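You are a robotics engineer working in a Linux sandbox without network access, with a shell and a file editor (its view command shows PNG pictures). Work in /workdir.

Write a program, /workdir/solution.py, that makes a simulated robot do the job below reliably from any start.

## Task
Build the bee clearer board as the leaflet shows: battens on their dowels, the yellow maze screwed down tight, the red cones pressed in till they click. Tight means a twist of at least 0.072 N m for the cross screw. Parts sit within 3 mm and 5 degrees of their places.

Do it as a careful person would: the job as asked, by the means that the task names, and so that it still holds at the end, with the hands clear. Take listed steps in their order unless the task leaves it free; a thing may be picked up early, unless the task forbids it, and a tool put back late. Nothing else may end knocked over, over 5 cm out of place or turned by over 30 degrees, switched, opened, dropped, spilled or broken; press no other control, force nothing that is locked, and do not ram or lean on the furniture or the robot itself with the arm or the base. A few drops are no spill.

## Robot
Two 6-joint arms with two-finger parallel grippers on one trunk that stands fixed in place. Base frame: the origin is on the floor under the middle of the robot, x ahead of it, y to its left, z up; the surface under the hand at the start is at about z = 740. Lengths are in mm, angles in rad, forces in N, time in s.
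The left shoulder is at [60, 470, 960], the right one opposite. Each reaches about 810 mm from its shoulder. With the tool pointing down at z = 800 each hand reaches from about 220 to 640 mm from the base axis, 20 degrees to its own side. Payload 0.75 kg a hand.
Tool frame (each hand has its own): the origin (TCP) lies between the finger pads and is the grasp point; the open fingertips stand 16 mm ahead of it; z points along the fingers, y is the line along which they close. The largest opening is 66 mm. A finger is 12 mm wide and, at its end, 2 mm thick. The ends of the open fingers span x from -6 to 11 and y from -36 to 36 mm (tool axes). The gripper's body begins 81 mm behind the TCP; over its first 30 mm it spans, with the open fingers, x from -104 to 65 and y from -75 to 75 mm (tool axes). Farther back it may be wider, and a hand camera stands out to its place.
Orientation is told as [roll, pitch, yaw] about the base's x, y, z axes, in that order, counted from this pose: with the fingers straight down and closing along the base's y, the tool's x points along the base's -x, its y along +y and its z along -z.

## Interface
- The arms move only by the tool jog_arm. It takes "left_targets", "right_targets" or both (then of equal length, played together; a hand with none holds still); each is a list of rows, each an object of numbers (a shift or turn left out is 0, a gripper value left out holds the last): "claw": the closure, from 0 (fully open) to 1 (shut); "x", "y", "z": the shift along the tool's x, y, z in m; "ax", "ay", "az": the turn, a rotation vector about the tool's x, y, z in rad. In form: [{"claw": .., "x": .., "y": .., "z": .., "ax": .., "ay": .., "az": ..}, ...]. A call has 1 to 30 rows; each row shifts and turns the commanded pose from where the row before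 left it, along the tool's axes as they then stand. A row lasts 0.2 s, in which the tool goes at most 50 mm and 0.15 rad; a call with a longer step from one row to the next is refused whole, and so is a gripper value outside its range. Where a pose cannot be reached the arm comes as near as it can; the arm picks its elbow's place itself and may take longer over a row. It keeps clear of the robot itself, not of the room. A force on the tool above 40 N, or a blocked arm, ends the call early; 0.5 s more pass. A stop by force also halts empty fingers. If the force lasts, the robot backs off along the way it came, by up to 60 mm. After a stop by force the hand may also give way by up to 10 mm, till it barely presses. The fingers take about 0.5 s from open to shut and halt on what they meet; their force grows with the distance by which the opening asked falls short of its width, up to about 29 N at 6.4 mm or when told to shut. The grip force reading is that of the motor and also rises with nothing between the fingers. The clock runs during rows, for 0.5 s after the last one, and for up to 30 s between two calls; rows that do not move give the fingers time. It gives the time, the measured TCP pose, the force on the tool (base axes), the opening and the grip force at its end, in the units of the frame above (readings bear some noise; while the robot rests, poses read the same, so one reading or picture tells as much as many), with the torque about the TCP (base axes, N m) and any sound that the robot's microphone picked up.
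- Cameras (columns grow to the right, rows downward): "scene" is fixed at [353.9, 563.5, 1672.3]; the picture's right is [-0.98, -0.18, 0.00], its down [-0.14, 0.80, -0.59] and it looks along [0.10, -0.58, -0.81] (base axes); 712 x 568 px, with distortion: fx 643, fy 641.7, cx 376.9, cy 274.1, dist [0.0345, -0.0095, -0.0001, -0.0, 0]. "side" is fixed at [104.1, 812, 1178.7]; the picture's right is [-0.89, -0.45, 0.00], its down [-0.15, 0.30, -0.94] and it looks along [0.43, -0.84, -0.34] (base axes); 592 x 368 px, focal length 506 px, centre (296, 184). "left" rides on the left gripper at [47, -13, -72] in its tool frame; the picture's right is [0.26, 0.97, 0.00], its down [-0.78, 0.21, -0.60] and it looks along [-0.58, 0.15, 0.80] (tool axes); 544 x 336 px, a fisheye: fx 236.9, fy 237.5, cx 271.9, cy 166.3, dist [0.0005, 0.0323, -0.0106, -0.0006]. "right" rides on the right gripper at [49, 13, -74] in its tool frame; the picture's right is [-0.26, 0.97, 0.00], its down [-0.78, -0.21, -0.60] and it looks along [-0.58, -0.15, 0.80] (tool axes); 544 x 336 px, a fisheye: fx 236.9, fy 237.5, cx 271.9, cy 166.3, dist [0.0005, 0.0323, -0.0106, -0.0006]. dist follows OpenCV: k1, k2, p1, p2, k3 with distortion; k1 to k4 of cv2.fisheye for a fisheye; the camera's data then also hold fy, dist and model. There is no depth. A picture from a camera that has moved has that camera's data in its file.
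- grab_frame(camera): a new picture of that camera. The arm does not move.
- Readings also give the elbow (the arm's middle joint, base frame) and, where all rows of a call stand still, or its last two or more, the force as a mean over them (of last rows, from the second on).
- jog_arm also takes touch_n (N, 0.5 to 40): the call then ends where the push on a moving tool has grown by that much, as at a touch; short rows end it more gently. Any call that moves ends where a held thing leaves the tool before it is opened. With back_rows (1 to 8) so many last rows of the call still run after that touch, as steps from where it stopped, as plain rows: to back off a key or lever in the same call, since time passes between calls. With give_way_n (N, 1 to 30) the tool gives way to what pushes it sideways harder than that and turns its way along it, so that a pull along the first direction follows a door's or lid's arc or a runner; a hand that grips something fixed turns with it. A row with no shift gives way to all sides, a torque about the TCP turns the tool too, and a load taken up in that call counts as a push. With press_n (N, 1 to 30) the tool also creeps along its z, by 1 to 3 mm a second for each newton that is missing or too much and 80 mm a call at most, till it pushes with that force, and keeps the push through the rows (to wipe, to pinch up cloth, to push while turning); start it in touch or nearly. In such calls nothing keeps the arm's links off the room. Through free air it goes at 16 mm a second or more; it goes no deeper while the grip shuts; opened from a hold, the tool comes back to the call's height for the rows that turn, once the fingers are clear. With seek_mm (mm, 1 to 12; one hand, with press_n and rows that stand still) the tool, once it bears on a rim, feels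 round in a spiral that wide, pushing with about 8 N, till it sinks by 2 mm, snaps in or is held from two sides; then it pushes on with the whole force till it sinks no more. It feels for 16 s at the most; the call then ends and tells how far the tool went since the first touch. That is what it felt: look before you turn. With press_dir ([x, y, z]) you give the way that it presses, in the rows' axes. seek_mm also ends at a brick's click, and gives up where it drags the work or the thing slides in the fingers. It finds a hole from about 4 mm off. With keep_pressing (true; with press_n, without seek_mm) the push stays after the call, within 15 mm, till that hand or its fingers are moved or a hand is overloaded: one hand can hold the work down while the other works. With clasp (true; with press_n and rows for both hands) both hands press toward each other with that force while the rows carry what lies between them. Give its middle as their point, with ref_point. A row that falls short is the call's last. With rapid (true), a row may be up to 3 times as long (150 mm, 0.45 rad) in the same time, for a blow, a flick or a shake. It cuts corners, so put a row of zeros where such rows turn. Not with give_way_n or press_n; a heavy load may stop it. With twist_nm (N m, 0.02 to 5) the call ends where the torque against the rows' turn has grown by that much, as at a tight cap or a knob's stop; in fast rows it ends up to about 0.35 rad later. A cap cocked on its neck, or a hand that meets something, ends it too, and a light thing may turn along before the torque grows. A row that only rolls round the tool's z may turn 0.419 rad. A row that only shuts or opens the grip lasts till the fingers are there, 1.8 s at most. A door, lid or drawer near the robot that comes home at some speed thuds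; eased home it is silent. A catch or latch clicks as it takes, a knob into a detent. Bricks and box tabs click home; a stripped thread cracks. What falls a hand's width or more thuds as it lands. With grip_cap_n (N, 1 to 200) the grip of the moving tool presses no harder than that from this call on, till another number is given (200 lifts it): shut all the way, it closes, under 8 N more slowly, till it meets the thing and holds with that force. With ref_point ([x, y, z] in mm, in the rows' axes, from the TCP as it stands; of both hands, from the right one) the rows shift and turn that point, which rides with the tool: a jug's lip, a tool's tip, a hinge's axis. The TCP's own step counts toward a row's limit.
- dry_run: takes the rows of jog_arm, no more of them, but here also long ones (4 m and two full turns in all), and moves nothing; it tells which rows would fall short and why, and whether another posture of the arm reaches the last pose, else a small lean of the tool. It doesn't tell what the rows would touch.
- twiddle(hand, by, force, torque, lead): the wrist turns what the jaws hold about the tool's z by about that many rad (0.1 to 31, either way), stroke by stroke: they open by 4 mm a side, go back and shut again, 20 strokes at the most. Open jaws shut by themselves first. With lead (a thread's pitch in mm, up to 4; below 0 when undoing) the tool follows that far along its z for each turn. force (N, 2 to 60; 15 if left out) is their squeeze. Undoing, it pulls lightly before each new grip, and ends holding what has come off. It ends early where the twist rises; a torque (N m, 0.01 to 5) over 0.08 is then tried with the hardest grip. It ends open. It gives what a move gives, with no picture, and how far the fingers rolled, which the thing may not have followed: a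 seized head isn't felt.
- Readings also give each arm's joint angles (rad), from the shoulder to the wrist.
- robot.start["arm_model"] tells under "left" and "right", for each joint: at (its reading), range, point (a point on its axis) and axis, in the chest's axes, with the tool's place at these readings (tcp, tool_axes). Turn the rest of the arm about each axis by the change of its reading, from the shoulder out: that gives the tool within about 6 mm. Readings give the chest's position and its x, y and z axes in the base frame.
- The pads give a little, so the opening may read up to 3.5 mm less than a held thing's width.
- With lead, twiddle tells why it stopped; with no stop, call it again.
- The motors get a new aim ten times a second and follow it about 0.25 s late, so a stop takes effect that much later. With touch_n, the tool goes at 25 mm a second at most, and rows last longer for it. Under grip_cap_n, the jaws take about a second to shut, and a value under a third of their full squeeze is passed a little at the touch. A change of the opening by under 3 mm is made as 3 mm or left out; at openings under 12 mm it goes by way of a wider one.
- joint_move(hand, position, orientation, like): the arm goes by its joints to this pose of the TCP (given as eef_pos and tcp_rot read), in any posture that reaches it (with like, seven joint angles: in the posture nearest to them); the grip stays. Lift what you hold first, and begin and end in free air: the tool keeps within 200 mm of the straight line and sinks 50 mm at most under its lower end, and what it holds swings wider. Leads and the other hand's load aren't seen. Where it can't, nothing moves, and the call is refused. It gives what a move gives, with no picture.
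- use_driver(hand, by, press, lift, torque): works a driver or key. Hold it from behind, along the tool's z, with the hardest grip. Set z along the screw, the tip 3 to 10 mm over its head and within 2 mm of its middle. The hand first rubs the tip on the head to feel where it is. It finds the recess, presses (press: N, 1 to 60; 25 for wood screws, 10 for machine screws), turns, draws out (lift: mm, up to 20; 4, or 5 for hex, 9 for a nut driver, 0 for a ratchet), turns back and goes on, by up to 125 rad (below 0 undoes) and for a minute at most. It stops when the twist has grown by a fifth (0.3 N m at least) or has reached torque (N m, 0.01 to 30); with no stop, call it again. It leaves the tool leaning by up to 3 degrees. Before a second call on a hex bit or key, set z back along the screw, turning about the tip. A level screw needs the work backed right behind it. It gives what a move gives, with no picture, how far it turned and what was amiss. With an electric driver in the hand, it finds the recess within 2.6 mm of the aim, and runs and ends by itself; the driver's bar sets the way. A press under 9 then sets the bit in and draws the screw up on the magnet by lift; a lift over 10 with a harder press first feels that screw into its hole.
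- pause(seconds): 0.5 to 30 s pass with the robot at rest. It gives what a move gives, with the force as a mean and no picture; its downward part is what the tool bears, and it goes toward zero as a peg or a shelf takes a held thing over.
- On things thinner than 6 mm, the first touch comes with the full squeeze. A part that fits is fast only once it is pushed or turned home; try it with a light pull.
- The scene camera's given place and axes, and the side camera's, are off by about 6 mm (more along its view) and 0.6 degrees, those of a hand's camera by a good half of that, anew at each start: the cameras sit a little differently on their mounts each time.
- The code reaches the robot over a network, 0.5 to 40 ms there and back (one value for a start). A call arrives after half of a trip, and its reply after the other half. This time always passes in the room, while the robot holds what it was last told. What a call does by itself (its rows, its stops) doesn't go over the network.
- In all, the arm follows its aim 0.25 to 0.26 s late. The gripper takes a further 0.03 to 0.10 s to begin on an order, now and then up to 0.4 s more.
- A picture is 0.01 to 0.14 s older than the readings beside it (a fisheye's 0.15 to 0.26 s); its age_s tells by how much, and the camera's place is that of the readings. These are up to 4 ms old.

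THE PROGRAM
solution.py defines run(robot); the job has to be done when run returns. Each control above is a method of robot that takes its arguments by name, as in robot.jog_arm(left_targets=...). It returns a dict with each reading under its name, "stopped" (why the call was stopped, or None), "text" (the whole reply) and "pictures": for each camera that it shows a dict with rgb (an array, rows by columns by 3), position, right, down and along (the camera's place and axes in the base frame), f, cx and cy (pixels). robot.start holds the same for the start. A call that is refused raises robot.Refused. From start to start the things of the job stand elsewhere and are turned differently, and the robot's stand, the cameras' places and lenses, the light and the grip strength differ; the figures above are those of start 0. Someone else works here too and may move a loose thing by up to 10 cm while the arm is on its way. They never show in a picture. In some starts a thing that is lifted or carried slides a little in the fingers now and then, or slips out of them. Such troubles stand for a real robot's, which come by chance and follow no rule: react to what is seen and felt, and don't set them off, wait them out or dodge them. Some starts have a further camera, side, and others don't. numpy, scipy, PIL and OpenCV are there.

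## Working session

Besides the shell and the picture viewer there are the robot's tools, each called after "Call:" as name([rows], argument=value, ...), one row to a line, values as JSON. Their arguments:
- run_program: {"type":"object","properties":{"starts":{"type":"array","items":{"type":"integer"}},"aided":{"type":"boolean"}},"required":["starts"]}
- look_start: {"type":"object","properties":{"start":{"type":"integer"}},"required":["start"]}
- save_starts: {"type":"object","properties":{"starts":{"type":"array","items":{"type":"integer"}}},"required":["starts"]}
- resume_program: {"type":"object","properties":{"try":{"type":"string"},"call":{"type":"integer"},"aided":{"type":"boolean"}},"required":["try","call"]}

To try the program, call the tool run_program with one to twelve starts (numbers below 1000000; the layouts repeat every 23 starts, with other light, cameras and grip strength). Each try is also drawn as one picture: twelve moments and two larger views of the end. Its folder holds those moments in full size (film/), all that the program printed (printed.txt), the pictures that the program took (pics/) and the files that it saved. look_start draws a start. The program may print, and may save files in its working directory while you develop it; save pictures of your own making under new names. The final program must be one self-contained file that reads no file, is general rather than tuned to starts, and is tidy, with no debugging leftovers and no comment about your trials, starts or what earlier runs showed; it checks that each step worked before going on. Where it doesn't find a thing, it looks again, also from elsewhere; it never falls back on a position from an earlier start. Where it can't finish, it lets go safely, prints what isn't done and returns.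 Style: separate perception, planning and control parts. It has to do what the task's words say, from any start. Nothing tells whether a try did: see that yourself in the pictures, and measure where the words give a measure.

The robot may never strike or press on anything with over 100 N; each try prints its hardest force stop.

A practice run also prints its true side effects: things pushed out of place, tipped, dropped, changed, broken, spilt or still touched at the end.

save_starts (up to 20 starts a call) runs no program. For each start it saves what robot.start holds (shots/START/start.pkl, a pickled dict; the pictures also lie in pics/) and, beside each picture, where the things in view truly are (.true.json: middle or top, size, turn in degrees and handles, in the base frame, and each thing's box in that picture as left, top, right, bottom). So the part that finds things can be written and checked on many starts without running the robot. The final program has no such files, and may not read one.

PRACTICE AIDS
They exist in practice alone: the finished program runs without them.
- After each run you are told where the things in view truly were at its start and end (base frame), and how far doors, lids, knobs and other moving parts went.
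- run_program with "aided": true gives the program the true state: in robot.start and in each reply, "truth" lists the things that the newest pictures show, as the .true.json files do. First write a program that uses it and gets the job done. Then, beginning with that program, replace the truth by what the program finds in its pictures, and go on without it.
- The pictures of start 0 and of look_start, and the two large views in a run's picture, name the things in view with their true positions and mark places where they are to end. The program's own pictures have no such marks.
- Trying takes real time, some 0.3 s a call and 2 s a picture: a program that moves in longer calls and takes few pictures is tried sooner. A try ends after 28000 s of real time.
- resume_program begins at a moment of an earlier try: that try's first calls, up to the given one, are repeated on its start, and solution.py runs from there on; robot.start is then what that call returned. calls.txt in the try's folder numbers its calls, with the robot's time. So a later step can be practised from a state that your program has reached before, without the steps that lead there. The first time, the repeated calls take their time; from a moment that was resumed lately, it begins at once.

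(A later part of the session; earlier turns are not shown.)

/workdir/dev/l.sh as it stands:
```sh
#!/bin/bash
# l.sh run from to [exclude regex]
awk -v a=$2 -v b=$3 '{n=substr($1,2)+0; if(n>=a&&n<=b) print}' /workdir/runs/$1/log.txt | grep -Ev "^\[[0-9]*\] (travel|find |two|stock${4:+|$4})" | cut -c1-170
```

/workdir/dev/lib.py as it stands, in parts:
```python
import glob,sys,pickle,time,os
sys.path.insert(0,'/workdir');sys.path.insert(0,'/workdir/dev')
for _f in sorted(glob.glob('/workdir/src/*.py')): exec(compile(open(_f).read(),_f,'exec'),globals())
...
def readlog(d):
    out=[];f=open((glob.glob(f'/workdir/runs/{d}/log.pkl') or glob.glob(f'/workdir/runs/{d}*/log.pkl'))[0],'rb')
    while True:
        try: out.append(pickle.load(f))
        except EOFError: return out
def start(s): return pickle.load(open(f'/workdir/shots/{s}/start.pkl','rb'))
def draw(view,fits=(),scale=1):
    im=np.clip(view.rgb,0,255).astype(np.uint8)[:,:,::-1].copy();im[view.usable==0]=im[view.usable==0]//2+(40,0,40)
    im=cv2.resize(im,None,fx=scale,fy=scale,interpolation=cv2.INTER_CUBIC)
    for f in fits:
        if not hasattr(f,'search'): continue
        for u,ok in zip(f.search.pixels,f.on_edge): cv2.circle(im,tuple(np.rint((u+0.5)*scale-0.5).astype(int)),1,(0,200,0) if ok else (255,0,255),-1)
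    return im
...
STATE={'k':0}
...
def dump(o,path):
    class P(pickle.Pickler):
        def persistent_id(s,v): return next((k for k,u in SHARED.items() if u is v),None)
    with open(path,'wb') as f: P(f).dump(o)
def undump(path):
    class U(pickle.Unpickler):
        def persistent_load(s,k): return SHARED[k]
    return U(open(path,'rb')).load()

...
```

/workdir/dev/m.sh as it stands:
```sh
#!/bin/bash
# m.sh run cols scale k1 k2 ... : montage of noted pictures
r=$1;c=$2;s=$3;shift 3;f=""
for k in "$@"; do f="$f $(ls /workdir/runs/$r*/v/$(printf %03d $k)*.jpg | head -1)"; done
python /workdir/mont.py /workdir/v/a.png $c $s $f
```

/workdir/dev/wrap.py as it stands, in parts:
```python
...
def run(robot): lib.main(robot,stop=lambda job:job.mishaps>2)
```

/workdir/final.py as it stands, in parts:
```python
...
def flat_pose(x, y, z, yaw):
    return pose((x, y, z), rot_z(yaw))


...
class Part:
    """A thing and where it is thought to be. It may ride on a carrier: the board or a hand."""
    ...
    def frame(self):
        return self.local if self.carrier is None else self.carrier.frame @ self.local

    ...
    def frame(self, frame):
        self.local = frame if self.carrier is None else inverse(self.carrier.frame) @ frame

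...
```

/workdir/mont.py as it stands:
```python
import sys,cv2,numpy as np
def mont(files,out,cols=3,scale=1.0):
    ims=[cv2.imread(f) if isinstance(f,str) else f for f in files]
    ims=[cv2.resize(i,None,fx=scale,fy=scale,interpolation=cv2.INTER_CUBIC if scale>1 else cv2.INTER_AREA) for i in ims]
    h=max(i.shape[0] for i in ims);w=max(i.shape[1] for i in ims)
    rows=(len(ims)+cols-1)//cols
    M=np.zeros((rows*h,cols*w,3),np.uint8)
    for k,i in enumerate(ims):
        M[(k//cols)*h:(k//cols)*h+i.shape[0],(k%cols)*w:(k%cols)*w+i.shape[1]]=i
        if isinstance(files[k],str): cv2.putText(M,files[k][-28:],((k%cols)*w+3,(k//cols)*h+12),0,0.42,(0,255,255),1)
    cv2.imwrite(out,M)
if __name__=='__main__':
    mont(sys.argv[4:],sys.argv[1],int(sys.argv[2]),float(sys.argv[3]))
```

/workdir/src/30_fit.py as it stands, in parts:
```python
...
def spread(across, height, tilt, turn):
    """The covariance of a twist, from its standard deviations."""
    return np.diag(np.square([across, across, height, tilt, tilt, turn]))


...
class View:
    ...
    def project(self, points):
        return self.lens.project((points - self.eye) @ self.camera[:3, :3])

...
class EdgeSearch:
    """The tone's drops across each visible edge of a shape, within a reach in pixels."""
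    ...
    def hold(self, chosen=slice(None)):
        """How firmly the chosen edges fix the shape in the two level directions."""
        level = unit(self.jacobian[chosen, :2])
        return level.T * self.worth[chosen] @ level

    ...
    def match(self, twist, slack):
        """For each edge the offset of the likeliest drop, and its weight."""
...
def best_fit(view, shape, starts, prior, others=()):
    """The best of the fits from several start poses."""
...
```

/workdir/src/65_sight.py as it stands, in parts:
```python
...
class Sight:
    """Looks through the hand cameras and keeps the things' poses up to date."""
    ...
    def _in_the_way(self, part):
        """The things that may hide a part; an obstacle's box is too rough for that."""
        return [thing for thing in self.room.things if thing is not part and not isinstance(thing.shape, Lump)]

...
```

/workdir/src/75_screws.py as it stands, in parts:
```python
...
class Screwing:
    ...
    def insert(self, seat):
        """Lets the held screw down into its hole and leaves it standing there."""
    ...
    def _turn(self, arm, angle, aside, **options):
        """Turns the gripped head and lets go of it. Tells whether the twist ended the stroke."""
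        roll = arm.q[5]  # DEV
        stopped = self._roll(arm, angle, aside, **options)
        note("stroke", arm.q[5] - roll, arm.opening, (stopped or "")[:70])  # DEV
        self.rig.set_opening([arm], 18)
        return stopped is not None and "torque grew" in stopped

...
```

```bash
cd /workdir && dev/m.sh 054_start47 3 1 136 137 138 158 159 174; dev/l.sh 054_start58 560 590 "board|CK" | head -40;  dev/l.sh 054_start53 835 862 "board|CK" | head -40
```

```text
[560] put (0.6 0.4 -0.0 0.4 -3.2 5.0)
[562] WORK cone 3 (386.0 -496.6 757.0)
[562] shift cone right 4.58 (402.4 -505.6 749.4) 16.00
[564] cone #130 0.93 84 w0.89 (-0.8 2.0 1.3 17.1 -0.6 -31.0)
[567] reached (-1.0 -0.3 -0.3 0.3 -2.7 -1.4)
[568] shut 27.80 19.10
[572] cone #131 1.00 76 w0.98 (-0.9 0.1 0.0 26.7 24.0 -0.9)
[574] put (0.1 0.5 0.8 -1.2 -2.1 -0.0)
[576] WORK cone 4 (404.0 -505.0 746.2)
[576] fit right 0.01 0.00
[578] cone #132 0.93 81 w0.89 (1.1 0.8 0.1 1.6 -3.7 0.6)
[581] reached (-0.5 -0.1 -0.3 -0.9 2.9 -2.5)
[582] shut 27.50 17.70
[585] cone #133 0.30 23 w0.09 (-1.3 -0.3 1.4 -2.2 73.8 -1.6)
[585] cone #134 0.30 20 w0.11 (-1.3 0.0 -0.1 86.6 122.3 -6.3)
[585] MISHAP the cone is not seen where it was
[588] cone #135 0.91 70 w0.87 (0.2 -0.2 -1.8 -8.7 27.2 0.3)
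[590] put (0.1 0.4 -0.6 3.0 -3.2 -3.1)
[837] cone #218 0.70 64 w0.57 (0.1 0.0 0.7 20.2 -7.4 1.3)
[837] over (0.3 0.4 -10.7)
[838] down (-0.7 1.6 -5.3) (0.2 0.3 13.0)
[839] circled (-1.6 2.1 -4.9) (-0.4 1.6 10.8)
[842] cone #220 0.74 67 w0.68 (-0.0 -0.0 1.0 18.6 -3.1 0.9)
[845] over (0.1 -0.1 -9.6)
[846] down (-0.4 1.6 -5.0) (-3.4 3.5 12.3)
[847] circled (-1.3 2.1 -5.0) (-3.5 3.5 10.6)
[850] cone #222 0.72 65 w0.59 (-0.0 -0.0 -0.3 -21.2 0.7 -0.6)
[853] over (-0.5 0.0 -9.4)
[854] down (-1.4 0.9 -4.5) (-1.7 5.1 10.6)
[855] circled (-0.7 1.3 -4.1) (-3.2 6.2 11.6)
[858] cone #224 0.74 66 w0.63 (0.0 0.1 -0.4 0.7 -1.0 0.1)
[858] over (-0.2 0.5 -9.6)
[859] down (-1.5 1.8 -4.5) (-4.8 6.3 7.7)
[860] circled (-1.2 1.5 -4.4) (-1.2 1.1 9.3)
[861] MISHAP the cone does not go onto its seat
```

View /workdir/v/a.png

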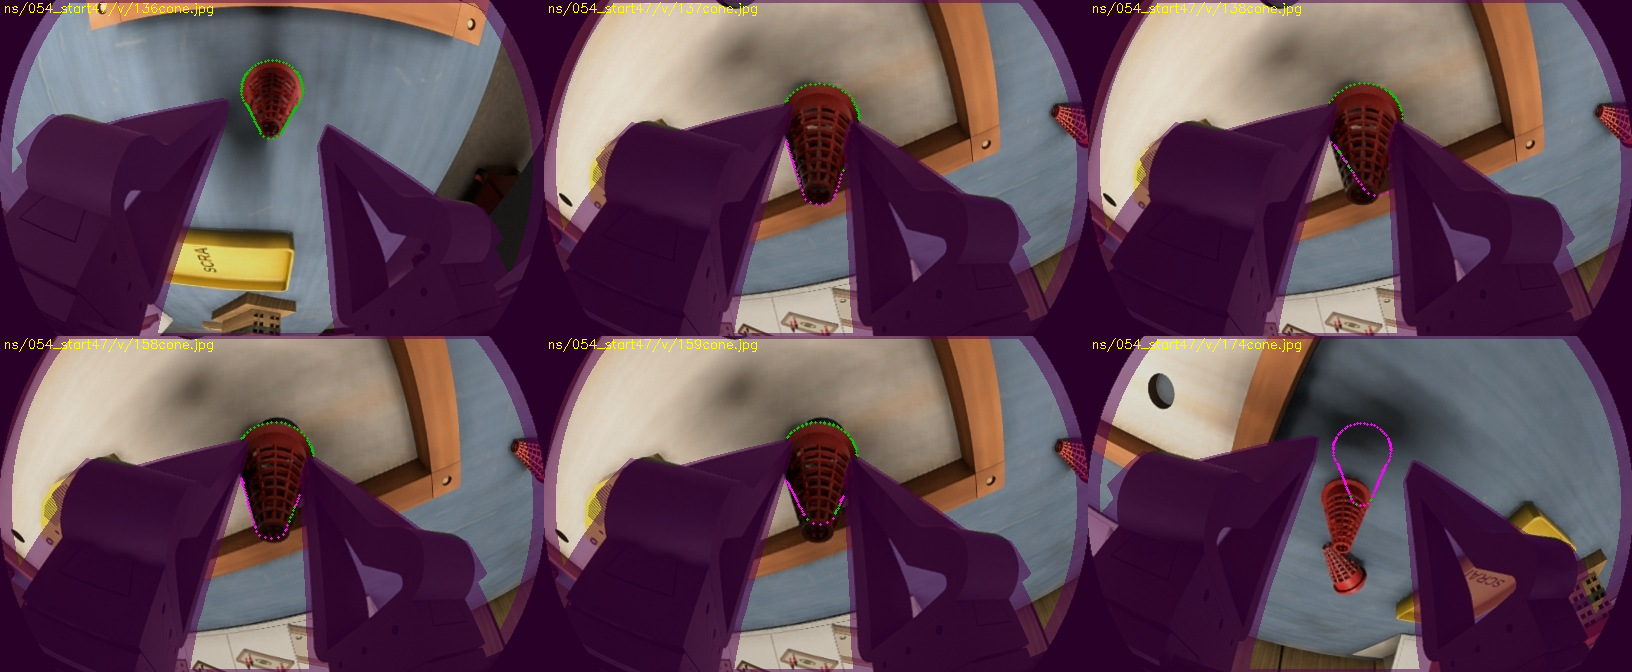

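```bash
cd /workdir && dev/l.sh 054_start65 125 150 "board|CK" | head -30; grep "find \|stock" runs/054_start65/log.txt | grep -i "maze\|stock" | cut -c1-260 | head -30; dev/l.sh 054_start49 262 330 "board|CK" | head -40
```

```text
[126] long batten #47 0.97 127 w0.96 (-0.2 0.0 0.6 -1.7 -3.1 -1.0)
[127] long batten #49 0.99 135 w0.97 (0.2 -0.1 -0.5 -3.2 -1.5 -1.1)
[133] over (-0.0 0.2 -21.6) (0.6 0.0 -19.6)
[134] down (0.6 -0.4 -10.8) (-0.6 -0.4 -10.5) (-0.4 1.5 0.8) (-0.6 -0.1 1.5)
[135] home (0.3 0.0 -0.0) (-0.6 -0.3 1.3) (-1.8 1.5 4.7) (-0.8 0.2 2.7)
[140] long batten #52 1.00 57 w0.95 (0.1 -0.2 -0.3 -1.4 -0.5 -0.4)
[140] sits long batten (0.3)
[143] long batten #54 0.99 58 w0.88 (0.3 0.1 0.4 1.0 1.5 -3.2)
[143] sits long batten (0.4)
[144] WORK left short batten (563.7 175.1 740.7)
[144] fit left 2.56 0.09
[147] short batten #55 0.86 101 w0.00 (0.4 -4.7 -0.2 1.3 -1.6 -18.8)
[147] short batten #56 0.90 139 w0.64 (49.5 -9.9 -0.2 1.2 2.8 -17.5)
[147] MISHAP the left arm cannot reach [582. 169. 790.]
[41] find maze 0.52 (539.0 -448.0) 0.75
[41] stock #18 296.00 -610.00 board (553.4 -133.1) long  (331.3 -100.7) long  (378.7 -175.7) short (703.8 249.6) short (563.7 175.1) maze (539.4 -447.3) cone (339.9 214.5) cone (383.0 -552.0) cone (559.3 -592.9) cone (409.9 330.8) screw (662.5 -481.3) screw (6
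[173] find maze 0.45 (536.0 -448.0) 0.63
[173] find maze 0.35 (524.0 503.0) 0.00
[173] stock #69 296.00 -610.00 board (398.4 -126.5) long  (493.4 -126.3) long  (303.4 -126.7) screw (662.5 -481.3) screw (662.6 -459.4) screw (662.5 -503.4) short (613.6 165.3) short (701.9 250.4) cone (339.2 215.5) cone (384.7 -550.3) cone (410.5 329.6) cone 
[195] find maze 0.48 (539.0 -445.0) 0.64
[195] find maze 0.37 (575.0 506.0) 0.00
[195] stock #82 296.00 -610.00 board (398.0 -126.6) long  (493.0 -126.2) long  (303.0 -126.9) screw (662.5 -481.3) screw (662.6 -459.4) screw (662.5 -503.4) short (701.3 250.5) short (613.8 166.1) cone (384.4 -550.5) cone (560.8 -591.7) cone (339.3 216.8) cone
[217] find maze 0.45 (539.0 -448.0) 0.00
[217] stock #95 296.00 -610.00 board (398.0 -126.3) long  (493.0 -125.9) long  (303.0 -126.6) screw (662.5 -481.3) screw (662.6 -459.4) screw (662.5 -503.4) short (613.3 166.9) short (701.6 251.4) cone (339.4 215.3) cone (385.3 -549.4) cone (561.0 -590.6) cone
[305] find maze 0.43 (536.0 -445.0) 0.61
[305] find maze 0.35 (524.0 503.0) 0.00
[305] stock #120 296.00 -610.00 board (397.0 -125.5) long  (492.0 -125.4) long  (302.0 -125.7) screw (662.5 -481.3) screw (662.6 -459.4) screw (662.5 -503.4) short (396.5 124.5) short (397.5 -375.5) cone (338.5 217.4) cone (384.8 -549.9) cone (409.5 330.0) con
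[327] find maze 0.50 (539.0 -445.0) 0.65
[327] find maze 0.37 (575.0 506.0) 0.00
[327] stock #133 296.00 -610.00 board (397.5 -125.6) long  (492.5 -125.3) long  (302.5 -126.0) screw (662.5 -481.3) screw (662.6 -459.4) screw (662.5 -503.4) short (396.5 124.4) short (398.4 -375.6) cone (384.6 -550.2) cone (339.0 217.1) cone (560.7 -591.5) co
[349] find maze 0.43 (536.0 -448.0) 0.00
[349] stock #146 296.00 -610.00 board (397.1 -125.6) long  (492.1 -125.3) long  (302.1 -125.9) screw (662.5 -481.3) screw (662.6 -459.4) screw (662.5 -503.4) short (396.2 124.4) short (397.9 -375.6) cone (339.3 215.6) cone (385.0 -549.5) cone (560.9 -590.9) co
[263] peck (0.1 0.1 0.0) (0.9 0.7 2.7)
[271] peck (0.4 0.9 0.0) (1.4 1.3 2.7)
[275] maze #89 0.95 87 w0.93 (0.1 -0.2 0.2 4.2 -2.0 3.0)
[275] screw #90 0.15 4 w0.04 (-0.7 0.1 -0.1 7.0 20.2 -2.0)
[275] screw #91 0.15 4 w0.02 (-2.4 1.3 -0.6 51.0 71.0 -2.8)
[283] peck (-0.6 -0.3 0.0) (0.4 0.5 2.6)
[291] peck (-0.8 -0.8 0.0) (0.3 0.2 2.3)
[296] peck (0.2 0.1 0.0) (1.3 1.1 2.3)
[299] maze #93 0.94 86 w0.92 (0.0 -0.1 -0.2 3.2 -2.6 1.2)
[299] screw #94 0.14 3 w0.04 (-0.5 -0.2 -0.0 -2.1 12.2 -2.0)
[299] screw #95 0.49 14 w0.38 (-2.9 2.5 -1.0 67.4 76.8 -0.5)
[307] peck (0.6 0.3 0.0) (3.1 1.5 2.4)
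[315] peck (1.1 -0.1 0.0) (3.0 1.4 2.3)
[319] peck (0.0 0.1 0.0) (1.3 1.4 2.2)
[323] maze #97 0.96 88 w0.95 (0.1 -0.1 0.1 3.6 -2.1 -1.8)
[323] screw #98 0.10 2 w0.06 (0.3 -0.3 0.1 -10.6 -9.7 -0.3)
[323] screw #99 0.26 7 w0.04 (-2.9 1.7 -0.8 50.6 74.0 -2.6)
```

```bash
cd /workdir && dev/l.sh 054_start49 225 262 "board|CK" | head -20; python - <<'EOF'
import cv2,glob,numpy as np
def g(r,k): return cv2.imread(glob.glob(f'/workdir/runs/{r}/v/{k:03d}*')[0])
a=[cv2.resize(g('054_start49',k)[70:170,220:340],None,fx=4.5,fy=4.5,interpolation=cv2.INTER_CUBIC) for k in (90,95,98)]
b=[g('054_start65',k)[:,2:542] for k in (55,56,47)]
cv2.imwrite('/workdir/v/a.png',np.vstack([np.hstack(a),np.hstack(b)]))
EOF
sed -n '/^class Maze/,/^class Cone/p;/^class Screw(/,/^class ScrewBlock/p' src/20_shapes.py; grep -n "^class \|^def \|^[A-Z_]* =" src/20_shapes.py
```

```text
[228] maze #77 0.93 137 w0.84 (0.1 0.7 -1.0 1.4 -1.1 2.8)
[230] maze #79 0.94 138 w0.89 (0.0 -0.0 -0.1 1.6 -5.3 0.7)
[236] over (0.4 0.8 -9.4 0.0 0.8 -9.5)
[237] down (0.3 -0.2 -2.0 0.1 -0.2 -2.3) (-3.8 -4.4 3.1)
[238] home (0.0 -0.2 -0.0 -0.0 -0.2 -0.3) (-6.2 -7.8 5.1)
[242] maze #82 0.88 101 w0.86 (0.6 0.5 -0.5 -8.4 3.0 -3.3)
[242] sits maze (0.7 0.4)
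[243] WORK right screw (664.1 -464.2 759.6)
[243] fit right 0.60 11.94
[245] screw block #83 0.99 74 w0.93 (2.5 3.8 0.4 -2.4 0.4 -0.2)
[249] reached (-0.8 -0.4 0.2 1.6 -1.2 -1.9)
[250] shut 7.80 29.80
[254] maze #85 0.94 85 w0.92 (0.1 -0.3 0.0 2.7 -2.4 4.5)
[254] screw #86 0.13 3 w0.03 (-0.3 -0.2 -0.0 -1.4 7.8 -1.4)
[254] screw #87 0.26 7 w0.04 (-2.2 1.7 -0.7 59.7 72.2 -1.9)
[257] peck (0.0 0.1 0.0) (1.1 1.1 2.6)
class Maze:
    """Origin in the middle of the underside, x along the length."""

    name = "maze"
    HEIGHT, PEG_HOLE, SCREW_HOLE = 10.0, 2.5, 2.45
    GRIPPED = (50, 58)
    CORNERS = [(82, -9), (82, 9), (18, 28), (-18, 28), (-82, 9), (-82, -9), (-18, -28), (18, -28)]

    def __init__(self):
        self.holes = np.array([side * Board.PEG * EX for side in (1, -1)])
        self.rings = [ring(np.array([side * x, 0, self.HEIGHT]), radius, -1, YELLOW, 12, 2)
                      for side in (1, -1)
                      for x, radius in ((Board.PEG, self.PEG_HOLE), (Board.INSERT, self.SCREW_HOLE))]
        self.blocks = np.array([[(-x, -y, 0), (x, y, self.HEIGHT)]
                                for x, y in ((82, 12), (68, 17), (50, 23), (30, 28))], float)

    def edges(self, eye):
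        return np.concatenate([wall(a, b, 0, self.HEIGHT, eye, YELLOW) for a, b in sides(self.CORNERS)]
                              + self.rings)


class Cone:
8:TABLE = 740.0
9:PALE = np.array([0.35, 0.25, 0.4])
10:DARK = -PALE
11:ORANGE = np.array([0.9, -0.35, -0.9])
12:LIT = np.array([0.9, 0.0, -0.9])
13:BROWN = np.array([1.0, 0.0, -1.5])
14:YELLOW = np.array([0.46, 0.46, -1.2])
15:STEEL = np.array([-0.4, -0.45, 0.9])
16:RED = np.array([0.9, -0.9, 0.0])
19:def line(start, end, outward, tone, step=3.0, weight=1.0):
28:def ring(centre, radius, side, tone, count=20, weight=1.0):
36:def wall(start, end, bottom, top, eye, tone, step=3.0, shaded=True):
48:def sides(corners):
52:def rectangle(half_length, half_width):
57:def blocked(eye, points, blocks, margin):
67:def moved_edges(frame, edges):
74:def turned_silhouette(sections, eye, tone, step=2.0, foot=(0, 0, 0)):
103:def turned_blocks(sections):
108:class Board:
135:class Batten:
165:class Maze:
186:class Cone:
201:class Screw:
216:class ScrewBlock:
231:class Fingers:
266:LONG = Batten("long batten", 520.0, laps_below=True)
267:SHORT = Batten("short batten", 210.0, laps_below=False)
271:SLOTS = (
283:class Lump:
292:class Part:
312:def hidden(eye, points, parts):
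324:class Assembly:
340:def squared_up(shape, frame):
347:def lying_cone(point, heading):
353:def is_lying(frame):
```

View /workdir/v/a.png

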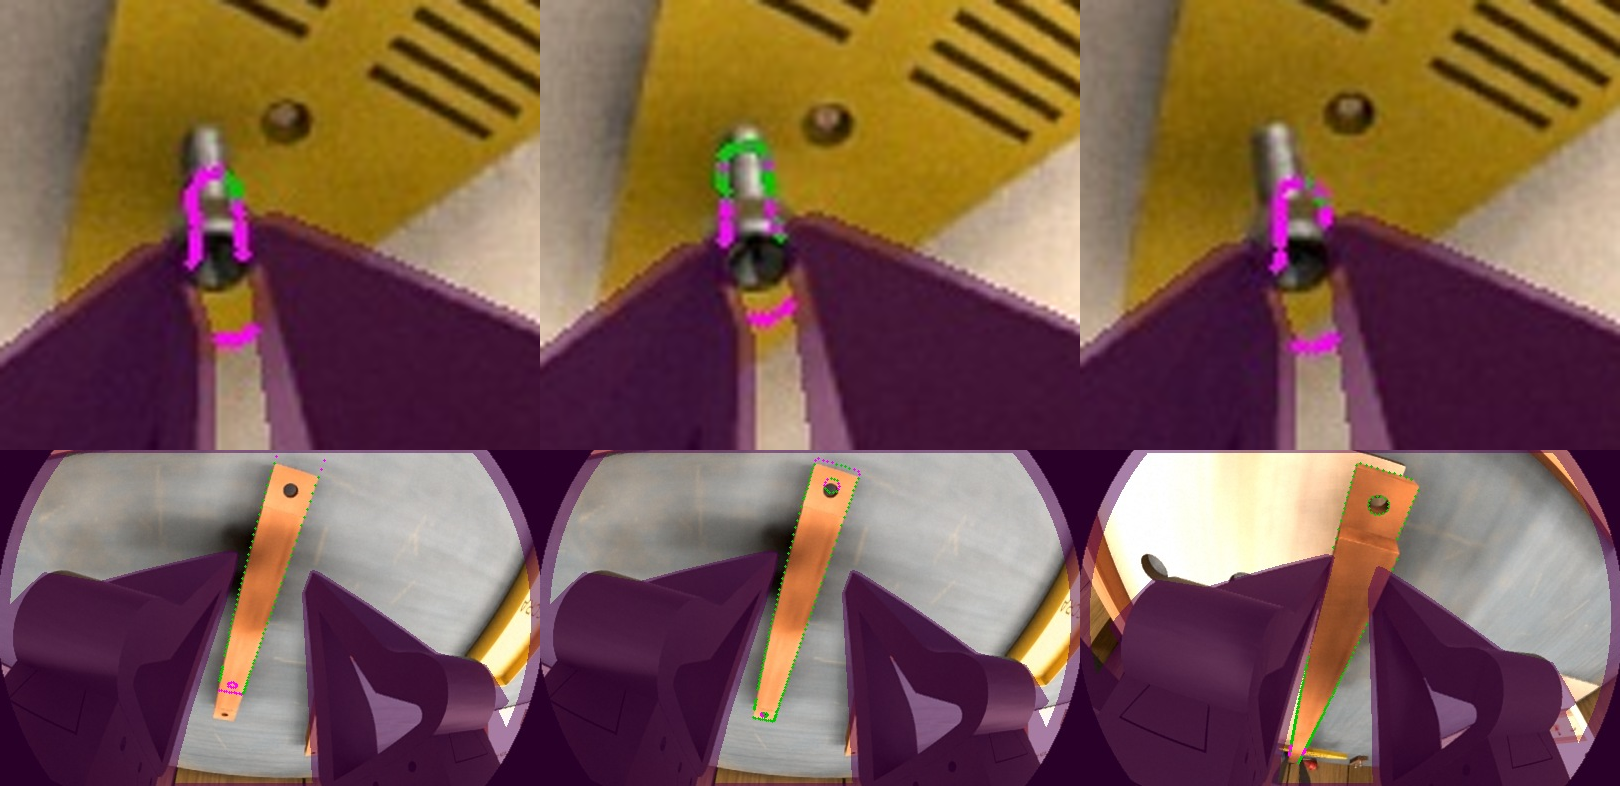

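```bash
cd /workdir && cat >> dev/lib.py <<'EOF'

class Replay:
    """feeds a run's logged replies again, from a checkpoint on"""
    class Refused(Exception): pass
    def __init__(s,run,ck):
        s.L=[e for e in readlog(run) if not e[0].startswith('note')];s.start=s.L[0][2]
        first=int(open(f'/workdir/runs/{run}/log.txt').readline()[1:].split(']')[0]) if s.start['time_s']>0 else 0
        s.k=ck-first;s.n=ck
    def __getattr__(s,name):
        def f(**k):
            s.k+=1;s.n+=1
            if s.k>=len(s.L) or s.L[s.k][0]!=name: raise Stop
            return s.L[s.k][2]
        return f
def replay(run,ck,catch,until=10**9):
    """catch(n,label,*a) sees each note"""
    g=globals();r=Replay(run,ck)
    job=undump(f'/workdir/runs/{run}/ck/{ck}.ck')[0];job.rig.robot=r;STATE['job']=job
    def note(l,*a):
        if r.n>until: raise Stop
        catch(r.n,l,*a)
    old=g['note'],g['checkpoint'];g['note']=note
    def cp(j):
        if r.k+1<len(r.L) and r.L[r.k+1][0]=='pause': r.pause()
    g['checkpoint']=cp
    try: job.run()
    except Stop: pass
    g['note'],g['checkpoint']=old
    return job
def crop(view,fit,point,half=50,scale=4):
    u=view.project(np.array([point]))[0];im=draw(view,[fit] if fit else [],scale);x,y=np.rint(u*scale).astype(int);h=half*scale
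    im=cv2.copyMakeBorder(im,h,h,h,h,cv2.BORDER_CONSTANT);return im[y:y+2*h,x:x+2*h].copy()
EOF
cat src/30_fit.py | sed -n 30,200p; sed -n '/^def wall/,/^def sides/p;/^def turned_silhouette/,/^def turned_blocks/p;/^class Cone/,/^class ScrewBlock/p;/^class Part/,$p' src/20_shapes.py; grep CK runs/054_start65/log.txt | cut -d' ' -f1 | tr '\n' ' '
```

```text
            self.usable[radius > self.IMAGE_CIRCLE * self.lens.focal[0]] = 0

    @property
    def eye(self):
        return self.camera[:3, 3]

    def project(self, points):
        return self.lens.project((points - self.eye) @ self.camera[:3, :3])

    def sees(self, points):
        pixels = np.rint(self.project(points)).astype(int)
        columns, rows = np.moveaxis(np.clip(pixels, 0, self.lens.size - 1), -1, 0)
        return (self.usable[rows, columns] > 0) & ((points - self.eye) @ self.camera[:3, 2] > 5)

    def sample(self, pixels):
        pixels = pixels.astype(np.float32)
        return cv2.remap(self.rgb, pixels[..., 0], pixels[..., 1], cv2.INTER_LINEAR,
                         borderMode=cv2.BORDER_REPLICATE)

    def hide_fingers(self, tool, opening):
        for hull in Fingers(opening).hulls():
            pixels = cv2.convexHull(np.rint(self.project(apply(tool, hull))).astype(np.int32))
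            cv2.fillConvexPoly(self.usable, pixels, 0)
            cv2.polylines(self.usable, [pixels], True, 0, 4)


class Fit:
    """A shape's pose in one view, its covariance, and how much of the shape was found.

    The support is the share of the expected edges that were found. Of the edges that fix a level
    direction, weakest is the least share that was found and missed the greatest that was not.
    """

    def __init__(self, frame, covariance, search=None, on_edge=None):
        self.frame, self.covariance = frame, covariance
        self.found, self.support, self.weakest, self.missed = 0.0, 0.0, 0.0, 1.0
        if search is not None:
            self.found = search.worth[on_edge].sum()
            self.support = self.found / max(search.worth.sum(), 1)
            shares = np.linalg.inv(search.hold() + 0.5 * np.eye(2))
            self.weakest = np.linalg.eigvals(shares @ search.hold(on_edge)).real.min()
            self.missed = np.linalg.eigvals(shares @ search.hold(~on_edge)).real.max()

    def good(self, support=0.65, found=30):
        return self.support >= support and self.found >= found


class EdgeSearch:
    """The tone's drops across each visible edge of a shape, within a reach in pixels."""

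    LEAST_DROP, EDGE_NOISE = 9.0, 0.55

    def __init__(self, view, shape, frame, others):
        edges = moved_edges(frame, shape.edges(apply(inverse(frame), view.eye)))
        points = edges[:, 0]
        keep = view.sees(points)
        keep[keep] = ~hidden(view.eye, points[keep], others)
        edges, points = edges[keep], points[keep]
        pixels = view.project(points)
        along = (view.project(points + 0.1 * edges[:, 1]) - pixels) / 0.1
        normals = unit(along)[:, ::-1] * (1, -1)
        outward = np.sum(normals * (view.project(points + 0.3 * edges[:, 2]) - pixels), 1)
        normals *= np.sign(outward)[:, None]
        gradient = np.stack([np.sum(normals * (view.project(points + 0.1 * axis) - pixels), 1) / 0.1
                             for axis in np.eye(3)], 1)
        self.view, self.pixels, self.normals, self.tones = view, pixels, normals, edges[:, 3]
        self.jacobian = np.hstack([gradient, cross(points - frame[:3, 3], gradient)])
        # Samples that crowd into the same pixels must not count as independent.
        self.worth = np.minimum(norm(along) / 4, 1.5)

    def hold(self, chosen=slice(None)):
        """How firmly the chosen edges fix the shape in the two level directions."""
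        level = unit(self.jacobian[chosen, :2])
        return level.T * self.worth[chosen] @ level

    def uncertainty(self, covariance):
        """How far, in pixels, most edges may lie from where they are expected."""
        variances = np.sum(self.jacobian @ covariance * self.jacobian, 1)
        return np.sqrt(np.percentile(variances, 85))

    def scan(self, reach):
        steps = np.arange(-reach - 1, reach + 1.01, 0.5)
        across = self.pixels[:, None] + steps[:, None] * self.normals[:, None]
        sideways = self.normals[:, None, ::-1] * (1, -1)
        colours = sum(self.view.sample(across + side * sideways) for side in (-0.8, 0, 0.8)) / 3
        tone = np.einsum("nsc,nc->ns", colours, self.tones)
        self.drops = np.maximum(tone[:, :-4] + tone[:, 1:-3] - tone[:, 3:-1] - tone[:, 4:], 0) / 2
        self.steps = steps[2:-2]

    def best_guess(self, mean, covariance, blur, rng):
        """The twist that lays most edges on drops, by drawing and narrowing."""
        scores = ndimage.gaussian_filter1d(np.tanh(self.drops / 40), 2 * blur, axis=1)
        scores *= self.worth[:, None]
        scores[:, [0, -1]] = 0
        rows = np.arange(0, len(scores), 1 + len(scores) // 150)
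        floor = 1e-4 * covariance
        for _ in range(4):
            twists = rng.multivariate_normal(mean, covariance, 700, check_valid="ignore")
            index = np.rint((twists @ self.jacobian[rows].T - self.steps[0]) * 2).astype(int)
            total = scores[rows, np.clip(index, 0, len(self.steps) - 1)].sum(1)
            best = twists[np.argsort(-total)[:25]]
            mean, covariance = best.mean(0), 1.3 * np.cov(best.T) + floor
        return mean

    def match(self, twist, slack):
        """For each edge the offset of the likeliest drop, and its weight."""
        drops, expected = self.drops, self.jacobian @ twist
        peaks = (drops >= np.roll(drops, 1, 1)) & (drops >= np.roll(drops, -1, 1))
        nearness = np.exp(-0.125 * ((self.steps - expected[:, None]) / slack) ** 2)
        index = np.clip((drops * peaks * nearness).argmax(1), 1, len(self.steps) - 2)
        before, peak, after = (drops[np.arange(len(index)), index + k] for k in (-1, 0, 1))
        bend = np.minimum(before - 2 * peak + after, -1e-6)
        offsets = self.steps[index] + 0.5 * np.clip(0.5 * (before - after) / bend, -1, 1)
        weights = (peak > self.LEAST_DROP) / (1 + ((offsets - expected) / slack) ** 2) ** 2
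        return offsets, weights * self.worth


def fit_shape(view, shape, start, prior, others=(), seed=0):
    """Moves a shape from its start pose, within the prior covariance, onto the view's edges."""
    rng, information = np.random.default_rng(seed), np.linalg.inv(prior)
    frame, doubt, reach, rounds_at_finest = start, prior, None, 0
    while rounds_at_finest < 2:
        search = EdgeSearch(view, shape, frame, others)
        if len(search.pixels) < 6:
            return Fit(start, prior)
        reach = min(2.5 * search.uncertainty(prior), 40) if reach is None else reach / 2.2
        reach = max(np.ceil(reach), 3)
        rounds_at_finest += reach == 3
        search.scan(reach)
        so_far, twist = twist_between(start, frame), np.zeros(6)
        if reach > 4:
            twist = search.best_guess(twist, doubt, reach / 8, rng)
        for slack in (reach / 6 + 0.5, reach / 12 + 0.6, 0.8, 0.8):
            offsets, weights = search.match(twist, slack)
            weighted = search.jacobian.T * weights / search.EDGE_NOISE ** 2
            covariance = np.linalg.inv(information + weighted @ search.jacobian)
            twist = covariance @ (weighted @ offsets - information @ so_far)
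        frame, doubt = nudged(frame, twist), doubt / 5 + covariance
    offsets, weights = search.match(twist, 1.0)
    on_edge = weights > 0.25 * search.worth
    fit = Fit(frame, covariance, search, on_edge)
    fit.search, fit.on_edge, fit.offsets = search, on_edge, offsets - search.jacobian @ twist  # DEV
    return fit


def best_fit(view, shape, starts, prior, others=()):
    """The best of the fits from several start poses."""
    fits = []
    for seed, start in enumerate(starts):
        fits.append(fit_shape(view, shape, start, prior, others, seed))
        if fits[-1].good(0.9):
            break
    return max(fits, key=lambda fit: fit.support ** 2 * np.sqrt(fit.found))


def wall(start, end, bottom, top, eye, tone, step=3.0, shaded=True):
    """The edges of an upright face whose outside is on the right of the way from start to end.

    A face that is turned to the eye shows its foot, and also its brow if it is shaded.
    """
    outward = cross(unit(np.array([*end, 0.0]) - (*start, 0)), EZ)
    facing = (eye - (*start, 0)) @ outward > 0
    heights = (top,) if not facing else (bottom, top) if shaded else (bottom,)
    return np.concatenate([line((*start, z), (*end, z), outward, tone, step, 1 / len(heights))
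                           for z in heights])


def sides(corners):
def turned_silhouette(sections, eye, tone, step=2.0, foot=(0, 0, 0)):
    """The silhouette of a turned body, made of sections (z0, radius0, z1, radius1)."""
    eye = eye - foot
    towards, distance = unit(eye * [1, 1, 0]), max(norm(eye[:2]), 1e-6)
    pieces = []
    for z0, r0, z1, r1 in sections:
        slope = (r1 - r0) / (z1 - z0)
        grazing = (r0 + slope * (eye[2] - z0)) / distance
        for side in (1, -1) if abs(grazing) < 1 else ():
            radial = rot_z(side * np.arccos(grazing)) @ towards
            pieces.append(line(r0 * radial + z0 * EZ, r1 * radial + z1 * EZ,
                               radial - slope * EZ, tone, step))
        for z, radius in ((z0, r0), (z1, r1)):
            rim = ring(z * EZ, radius, 1, tone, int(max(12, 2 * np.pi * radius / step)))
            rim[:, 2] = unit(cross(rim[:, 1], rim[:, 0] - eye))
            centre = (z0 + z1) / 2 * EZ
            rim[:, 2] *= np.sign(np.sum(rim[:, 2] * (rim[:, 0] - centre), 1))[:, None]
            pieces.append(rim)
    edges = np.concatenate(pieces)
    sight = edges[:, 0] + 0.3 * unit(edges[:, 2]) - eye
    rise, clear = np.where(np.abs(sight[:, 2]) < 1e-6, 1e-6, sight[:, 2]), True
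    for z0, r0, z1, r1 in sections:
        first, last = np.clip(np.sort([(z0 - eye[2]) / rise, (z1 - eye[2]) / rise], axis=0), 0.5, 1.5)
        along = eye + np.linspace(first, last, 30)[..., None] * sight
        inside = norm(along[..., :2]) < r0 + (r1 - r0) / (z1 - z0) * (along[..., 2] - z0)
        clear &= ~(inside.any(0) & (last > first))
    return moved_edges(pose(foot), edges[clear])


def turned_blocks(sections):
class Cone:
    """Origin in the middle of the flange's underside, z towards the tip."""

    name = "cone"
    COLLAR, FLANGE, BAND, TIP = 6.2, 2.0, 13.3, 45.8
    LYING_TILT, LYING_HEIGHT = deg(106.5), 17.0
    SECTIONS = [(-COLLAR, 12.4, 0, 12.4), (0, 17.9, FLANGE, 17.9), (FLANGE, 14.7, BAND, 14.1),
                (BAND, 14.0, 30, 9.2), (30, 9.2, TIP, 4.7)]
    GRIPPED = (22, 38)
    blocks, holes = turned_blocks(SECTIONS), np.array([-COLLAR * EZ])

    def edges(self, eye):
        return turned_silhouette(self.SECTIONS, eye, RED)


class Screw:
    """Origin in the middle of the head's underside, z up."""

    name = "screw"
    LENGTH, HEAD, HEAD_RADIUS, PITCH = 16.0, 4.0, 4.3, 0.8
    STANDING = 5.0                          # how proud its head stands when the thread first bears
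    SECTIONS = [(-LENGTH, 1.8, 0.8 - LENGTH, 2.3), (0.8 - LENGTH, 2.3, 0, 2.3),
                (0, HEAD_RADIUS, 3.0, HEAD_RADIUS), (3.0, HEAD_RADIUS, HEAD, 3.5)]
    GRIPPED = (5.5, 10)
    blocks, holes = turned_blocks(SECTIONS[1:]), np.array([-LENGTH * EZ])

    def edges(self, eye):
        return turned_silhouette(self.SECTIONS, eye, STEEL, 0.8)


class ScrewBlock:
class Part:
    """A thing and where it is thought to be. It may ride on a carrier: the board or a hand."""

    def __init__(self, shape, local, carrier=None):
        self.shape, self.local, self.carrier = shape, local, carrier
        self.seat = None                    # its place on the board, once it is fitted there

    @property
    def frame(self):
        return self.local if self.carrier is None else self.carrier.frame @ self.local

    @frame.setter
    def frame(self, frame):
        self.local = frame if self.carrier is None else inverse(self.carrier.frame) @ frame

    def ride(self, carrier):
        frame, self.carrier = self.frame, carrier
        self.frame = frame


def hidden(eye, points, parts):
    """Which points the parts hide from the eye, or touch. The board blurs only those on its rim."""
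    result = np.zeros(len(points), bool)
    for part in parts:
        to_local = inverse(part.frame)
        local = apply(to_local, points)
        result |= blocked(apply(to_local, eye), local, part.shape.blocks, -0.9 if part.shape is BOARD else 0.9)
        if part.shape is BOARD:
            result |= (np.abs(local[:, 2]) < 4) & (np.abs((np.abs(local[:, :2]) - Board.HALF).max(1)) < 3)
    return result


class Assembly:
    """The board with the parts that are fitted to it, as one shape."""

    def __init__(self, fitted):
        self.pieces = [Part(BOARD, pose())] + [Part(part.shape, part.local) for part in fitted]

    def edges(self, eye):
        visible = []
        for piece in self.pieces:
            if piece.shape not in (CONE, SCREW):
                edges = moved_edges(piece.frame, piece.shape.edges(apply(inverse(piece.frame), eye)))
                others = [other for other in self.pieces if other is not piece]
                visible.append(edges[~hidden(eye, edges[:, 0], others)])
        return np.concatenate(visible)


def squared_up(shape, frame):
    """The pose, with a tilted cone spun about its axis till its y is level."""
    if shape is not CONE or tilt_of(frame) < 0.15:
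        return frame
    return pose(frame[:3, 3], rot_z(heading_of(frame[:3, 2])) @ rot_y(tilt_of(frame)))


def lying_cone(point, heading):
    """A cone that lies with its band over a point of a level face, the tip towards heading."""
    axes = rot_z(heading) @ rot_y(Cone.LYING_TILT)
    return pose(point + Cone.LYING_HEIGHT * EZ - 10 * axes[:, 2] * (1, 1, 0), axes)


def is_lying(frame):
    return tilt_of(frame) > 0.6
[0] [41] [75] [93] [110] [144] [150] [217] [240] [255] [280] [282] [349] [351] 
```

```bash
cd /workdir && cat > /tmp/w/r.py <<'EOF'
import sys;sys.path.insert(0,'/workdir/dev')
import lib
from lib import *
S=[]
def catch(n,l,*a):
    if l=='stock': S.append(a[0]);raise Stop
job=replay('054_start65',150,catch)
ch=S[0];start=flat_pose(539.4,-447.3,740,deg(2));others=[t for t in job.room.things if not isinstance(t.shape,Lump)]
vs=sorted(ch.views,key=lambda v:-np.linalg.det(EdgeSearch(v,MAZE,start,others).hold()+0.1*np.eye(2)))[:4]
ims=[]
for v in vs:
    f=best_fit(v,MAZE,[start]*3,spread(3,0.7,0.003,0.035),others);print(f.support,f.found,f.weakest,f.frame[:3,3]);ims.append(crop(v,f,start[:3,3],80,3)[:480,:480])
cv2.imwrite('/workdir/v/a.png',np.hstack(ims[:3]))
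EOF
python /tmp/w/r.py
```

```text
0.5758355756729708 44.229917721887404 0.2600990635971626 [ 539.3  -447.42  741.05]
0.7105792071296653 51.747500229091735 0.5861514068193198 [ 540.72 -447.92  739.58]
0.5937625212962959 37.55566070651395 0.25250178028013714 [ 538.23 -447.33  740.27]
0.5615559089270991 40.66690011297678 0.27661903272074584 [ 543.38 -447.91  739.93]
```

View /workdir/v/a.png

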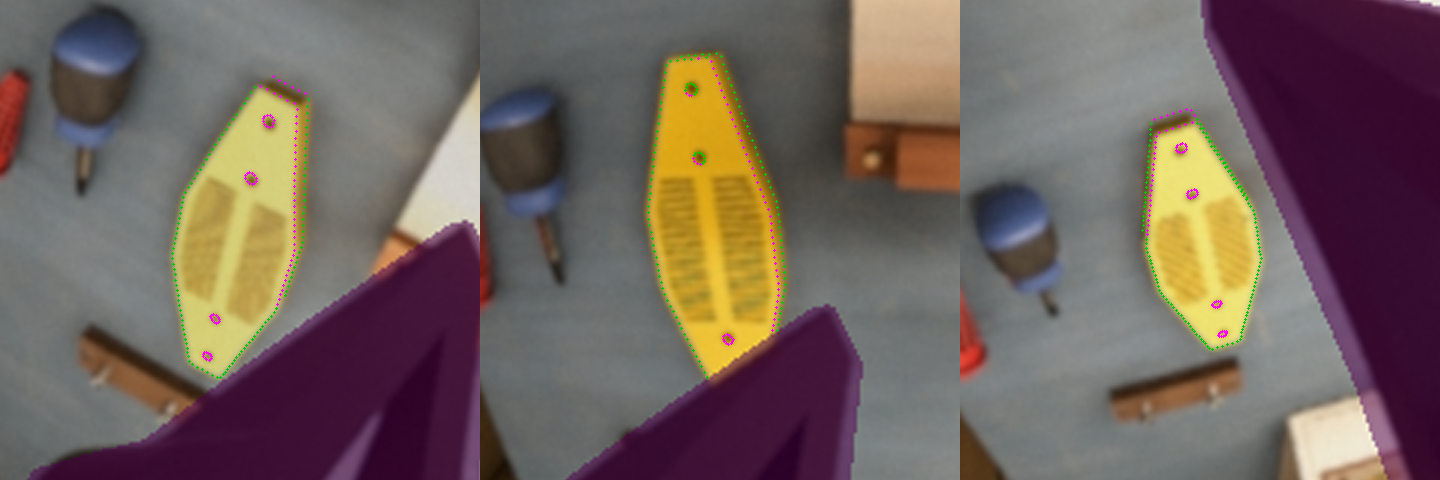

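```bash
cd /workdir && cat > dev/st.py <<'EOF'
"""st.py RUNPREFIX: one line of events per run"""
import sys,glob,re
for d in sorted(sum((glob.glob(f'/workdir/runs/{p}*/log.txt') for p in sys.argv[1:]),[])):
    out=[];last=None
    for l in open(d):
        m=re.match(r'\[(\d+)\] (\S+) ?(.*)',l)
        if not m: continue
        n,k,r=m.groups()
        if k=='WORK':
            name=''.join(w[0] for w in r.split('(')[0].split())
            if name!=last: out.append(f' |{name}@{n} ')
            last=name
        out.append({'down':'d','peck':'p','landed':'l','shift':'>','press':'.','stroke':'~' if 'torque grew' not in r else '!','stock':'S','rake':'R'}.get(k,''))
        if k=='MISHAP': out.append(f' [{n}:{r[:48]}] ')
        if k=='CRASH': out.append(f' [{n}:CRASH] ')
        if k=='END': out.append(f' END {n}')
    s=re.sub(r'([~.p])\1{3,}',lambda m:m.group(1)+str(len(m.group(0))),''.join(out))
    print(d.split('/')[-2],s)
EOF
python dev/st.py 054 038; grep -h -B1 "\] down" runs/054_start5[138]/log.txt | grep -v "^--" | awk '/over \([^ ]* [^ ]* [^ ]*\)$/{printf "%s ",$0;getline;print $3,$4,$5,$6,$7,$8}'
```

```text
038_start0 S |nlb@41 d |flb@108 d |lsb@139 l |rsb@159 >l |m@195 d |rs@218 pdd |ls@241 pdd~7!~16!~8 |c1@555 >ddddd.. |c3@636 > |c4@651 >dd.. |c3@698 > |c2@713 > |c3@728 >d.. |c2@764 >dd... [825:a long batten has left its seat] S |flb@850  [853:the long batten is not seen where it was]  END 857
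038_start21  [46:the right hand did not see the board] S |nlb@83  [87:the long batten is not seen where it was]  END 91
038_start3 S |nlb@42 d>> |flb@135 d |lsb@170 l |rsb@191 >l |m@232 d |rs@255 p8dd |ls@336 pppdd~8!~4 [488:the fingers did not close on the screw] S~!~17!~8 |c2@769 d.. |c1@788  [788:the cone cannot be taken where it lies]  END 791
038_start4 S |nlb@41 dd |flb@120 d |lsb@153 l |rsb@173 >l |m@212 d |rs@236 pdd |ls@259 p4dd~7!~8 [459:the screw does not come down] S!~8 [579:the screw does not come down]  END 582
054_start47 S |nlb@42 d>> |flb@138 d |lsb@168 l |rsb@190 >l |m@224 d |rs@252 pdd |ls@280 pdd~7!~16!~6 |c1@555 > |c2@568 >d [607:the left arm cannot reach [448.  43. 781.]] S [650:the left arm cannot reach [448.  47. 778.]] S [685:the cone is not seen where it was]  END 688
054_start49 S |nlb@42 d |flb@108 ddd |lsb@159 l |rsb@179 >l |m@217 d |rs@243 p24 [423:the screw does not go into its hole] Spdd [478:no screw is to be found] S [503:no screw is to be found]  END 505
054_start51 S |nlb@41 d |flb@106 d |lsb@141 l |rsb@163 >l |m@202 d |rs@224 ppdd |ls@257 pdd~9!~14!~6 |c2@548 >>d.. |c1@596 >d.. |c3@630 > |c4@645 d.. |c3@666 >>d.. END 727
054_start53 S |nlb@41 d |flb@108 d |lsb@141 l |rsb@164 >l [205:the short batten does not sit on its seat] SSl |m@284 dd |rs@317 ppdd |ls@342 pdd~9!~13!~6 |c3@612 >> |c4@638 ddd.. |c2@676 >>d... |c1@729 > |c3@743 >>d |c1@789 >dddddd [861:the cone does not go onto its seat] Sd... END 924
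054_start58 S |nlb@45 d> |flb@126 d |lsb@158 l |rsb@178 >l |m@218 dd |rs@249 ppdd |ls@281 pdd~5!~14!~6 |c2@512 >d.. |c3@547 >> |c4@576  [585:the cone is not seen where it was] S [626:the cone is not seen where it was] S [667:the cone is not seen where it was]  END 677
054_start65 S |nlb@41 d |flb@110 d |lsb@144  [147:the left arm cannot reach [582. 169. 790.]] SSSl |rsb@240 >l [280:no maze is to be found] SSS [349:no maze is to be found]  END 351
[588] over (-0.2 -0.1 -9.2) (-0.7 1.0 -3.3) (-2.6 3.4 4.7)
[623] over (0.1 -0.5 -8.0) (-0.4 0.9 -3.2) (-2.2 4.3 5.3)
[658] over (-0.1 -0.3 -9.2) (-1.0 -0.7 -5.6) (-6.9 -3.9 14.3)
[712] over (0.3 0.5 -8.5) (-0.3 -0.5 -2.5) (-4.4 -3.0 10.6)
[657] over (-0.1 -0.2 -9.9) (-1.5 -1.4 -7.9) (-6.3 -4.2 16.0)
[664] over (0.2 -0.5 -8.7) (-1.7 -1.6 -6.9) (-5.5 -2.0 17.2)
[669] over (0.1 0.5 -10.2) (0.3 0.2 -2.8) (-7.0 -4.0 8.9)
[720] over (-0.4 -0.1 -9.7) (-0.6 0.1 -4.9) (-3.3 2.5 6.8)
[784] over (0.4 -0.3 -9.2) (-0.1 0.3 -2.4) (-1.7 -1.8 12.6)
[821] over (-0.4 0.9 -10.0) (-0.9 1.2 -4.2) (-2.3 2.2 9.9)
[832] over (-0.3 0.1 -9.8) (-1.0 0.9 -4.1) (-3.1 5.2 6.8)
[837] over (0.3 0.4 -10.7) (-0.7 1.6 -5.3) (0.2 0.3 13.0)
[845] over (0.1 -0.1 -9.6) (-0.4 1.6 -5.0) (-3.4 3.5 12.3)
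[853] over (-0.5 0.0 -9.4) (-1.4 0.9 -4.5) (-1.7 5.1 10.6)
[858] over (-0.2 0.5 -9.6) (-1.5 1.8 -4.5) (-4.8 6.3 7.7)
[908] over (-0.3 0.1 -9.7) (-0.7 1.5 -2.3) (-4.2 5.9 4.5)
[540] over (-0.1 -0.5 -10.0) (-0.0 0.7 -2.3) (-4.8 4.7 4.2)
```

```bash
cd /workdir && cat > dev/collect.py <<'EOF'
"""collect.py RUN CK: saves the part fits and the charts of a run, replayed with the present code"""
from lib import *
import lib,copy
cv2.setNumThreads(1)
run,ck=sys.argv[1],int(sys.argv[2]);out=[];charts=[]
def small(v):
    v=copy.copy(v);v.rgb=v.rgb.astype(np.uint8);return v
old=Sight._fit
def _fit(s,view,part,start,prior,pivot):
    held=isinstance(part.carrier,Arm)
    out.append(dict(n=s.rig.robot.n,view=small(view),shape=part.shape,start=start,prior=prior,pivot=pivot,held=held,tool=part.carrier.tool if held else None,
        others=[Part(t.shape,t.frame) for t in s._in_the_way(part)]))
    return old(s,view,part,start,prior,pivot)
Sight._fit=_fit
def catch(n,l,*a):
    if l=='stock': charts.append(dict(n=n,views=[small(v) for v in a[0].views],things=[Part(t.shape,t.frame) for t in a[1].things],edges=(a[1].front,a[1].right)))
j=replay(run,ck,catch);print(run,j.rig.robot.n,len(out),len(charts))
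os.makedirs('/workdir/data',exist_ok=True);dump((out,charts),f'/workdir/data/{run}.ck')
EOF
(for s in 47:42 49:42 58:45; do python dev/collect.py 054_start${s%:*} ${s#*:}; done > /tmp/w/o1 2>&1 &
for s in 51:41 53:41 65:41; do python dev/collect.py 054_start${s%:*} ${s#*:}; done > /tmp/w/o2 2>&1; wait); grep -hv Mishap /tmp/w/o1 /tmp/w/o2; du -sh data; df -h /workdir | tail -1
```

```text
054_start47 689 85 2
054_start49 506 66 2
054_start58 678 84 2
The board is built.
054_start51 727 91 0
The board is built.
054_start53 924 113 3
054_start65 352 30 6
418M	data
/dev/vda        252G  5.9G   76G   8% /
```

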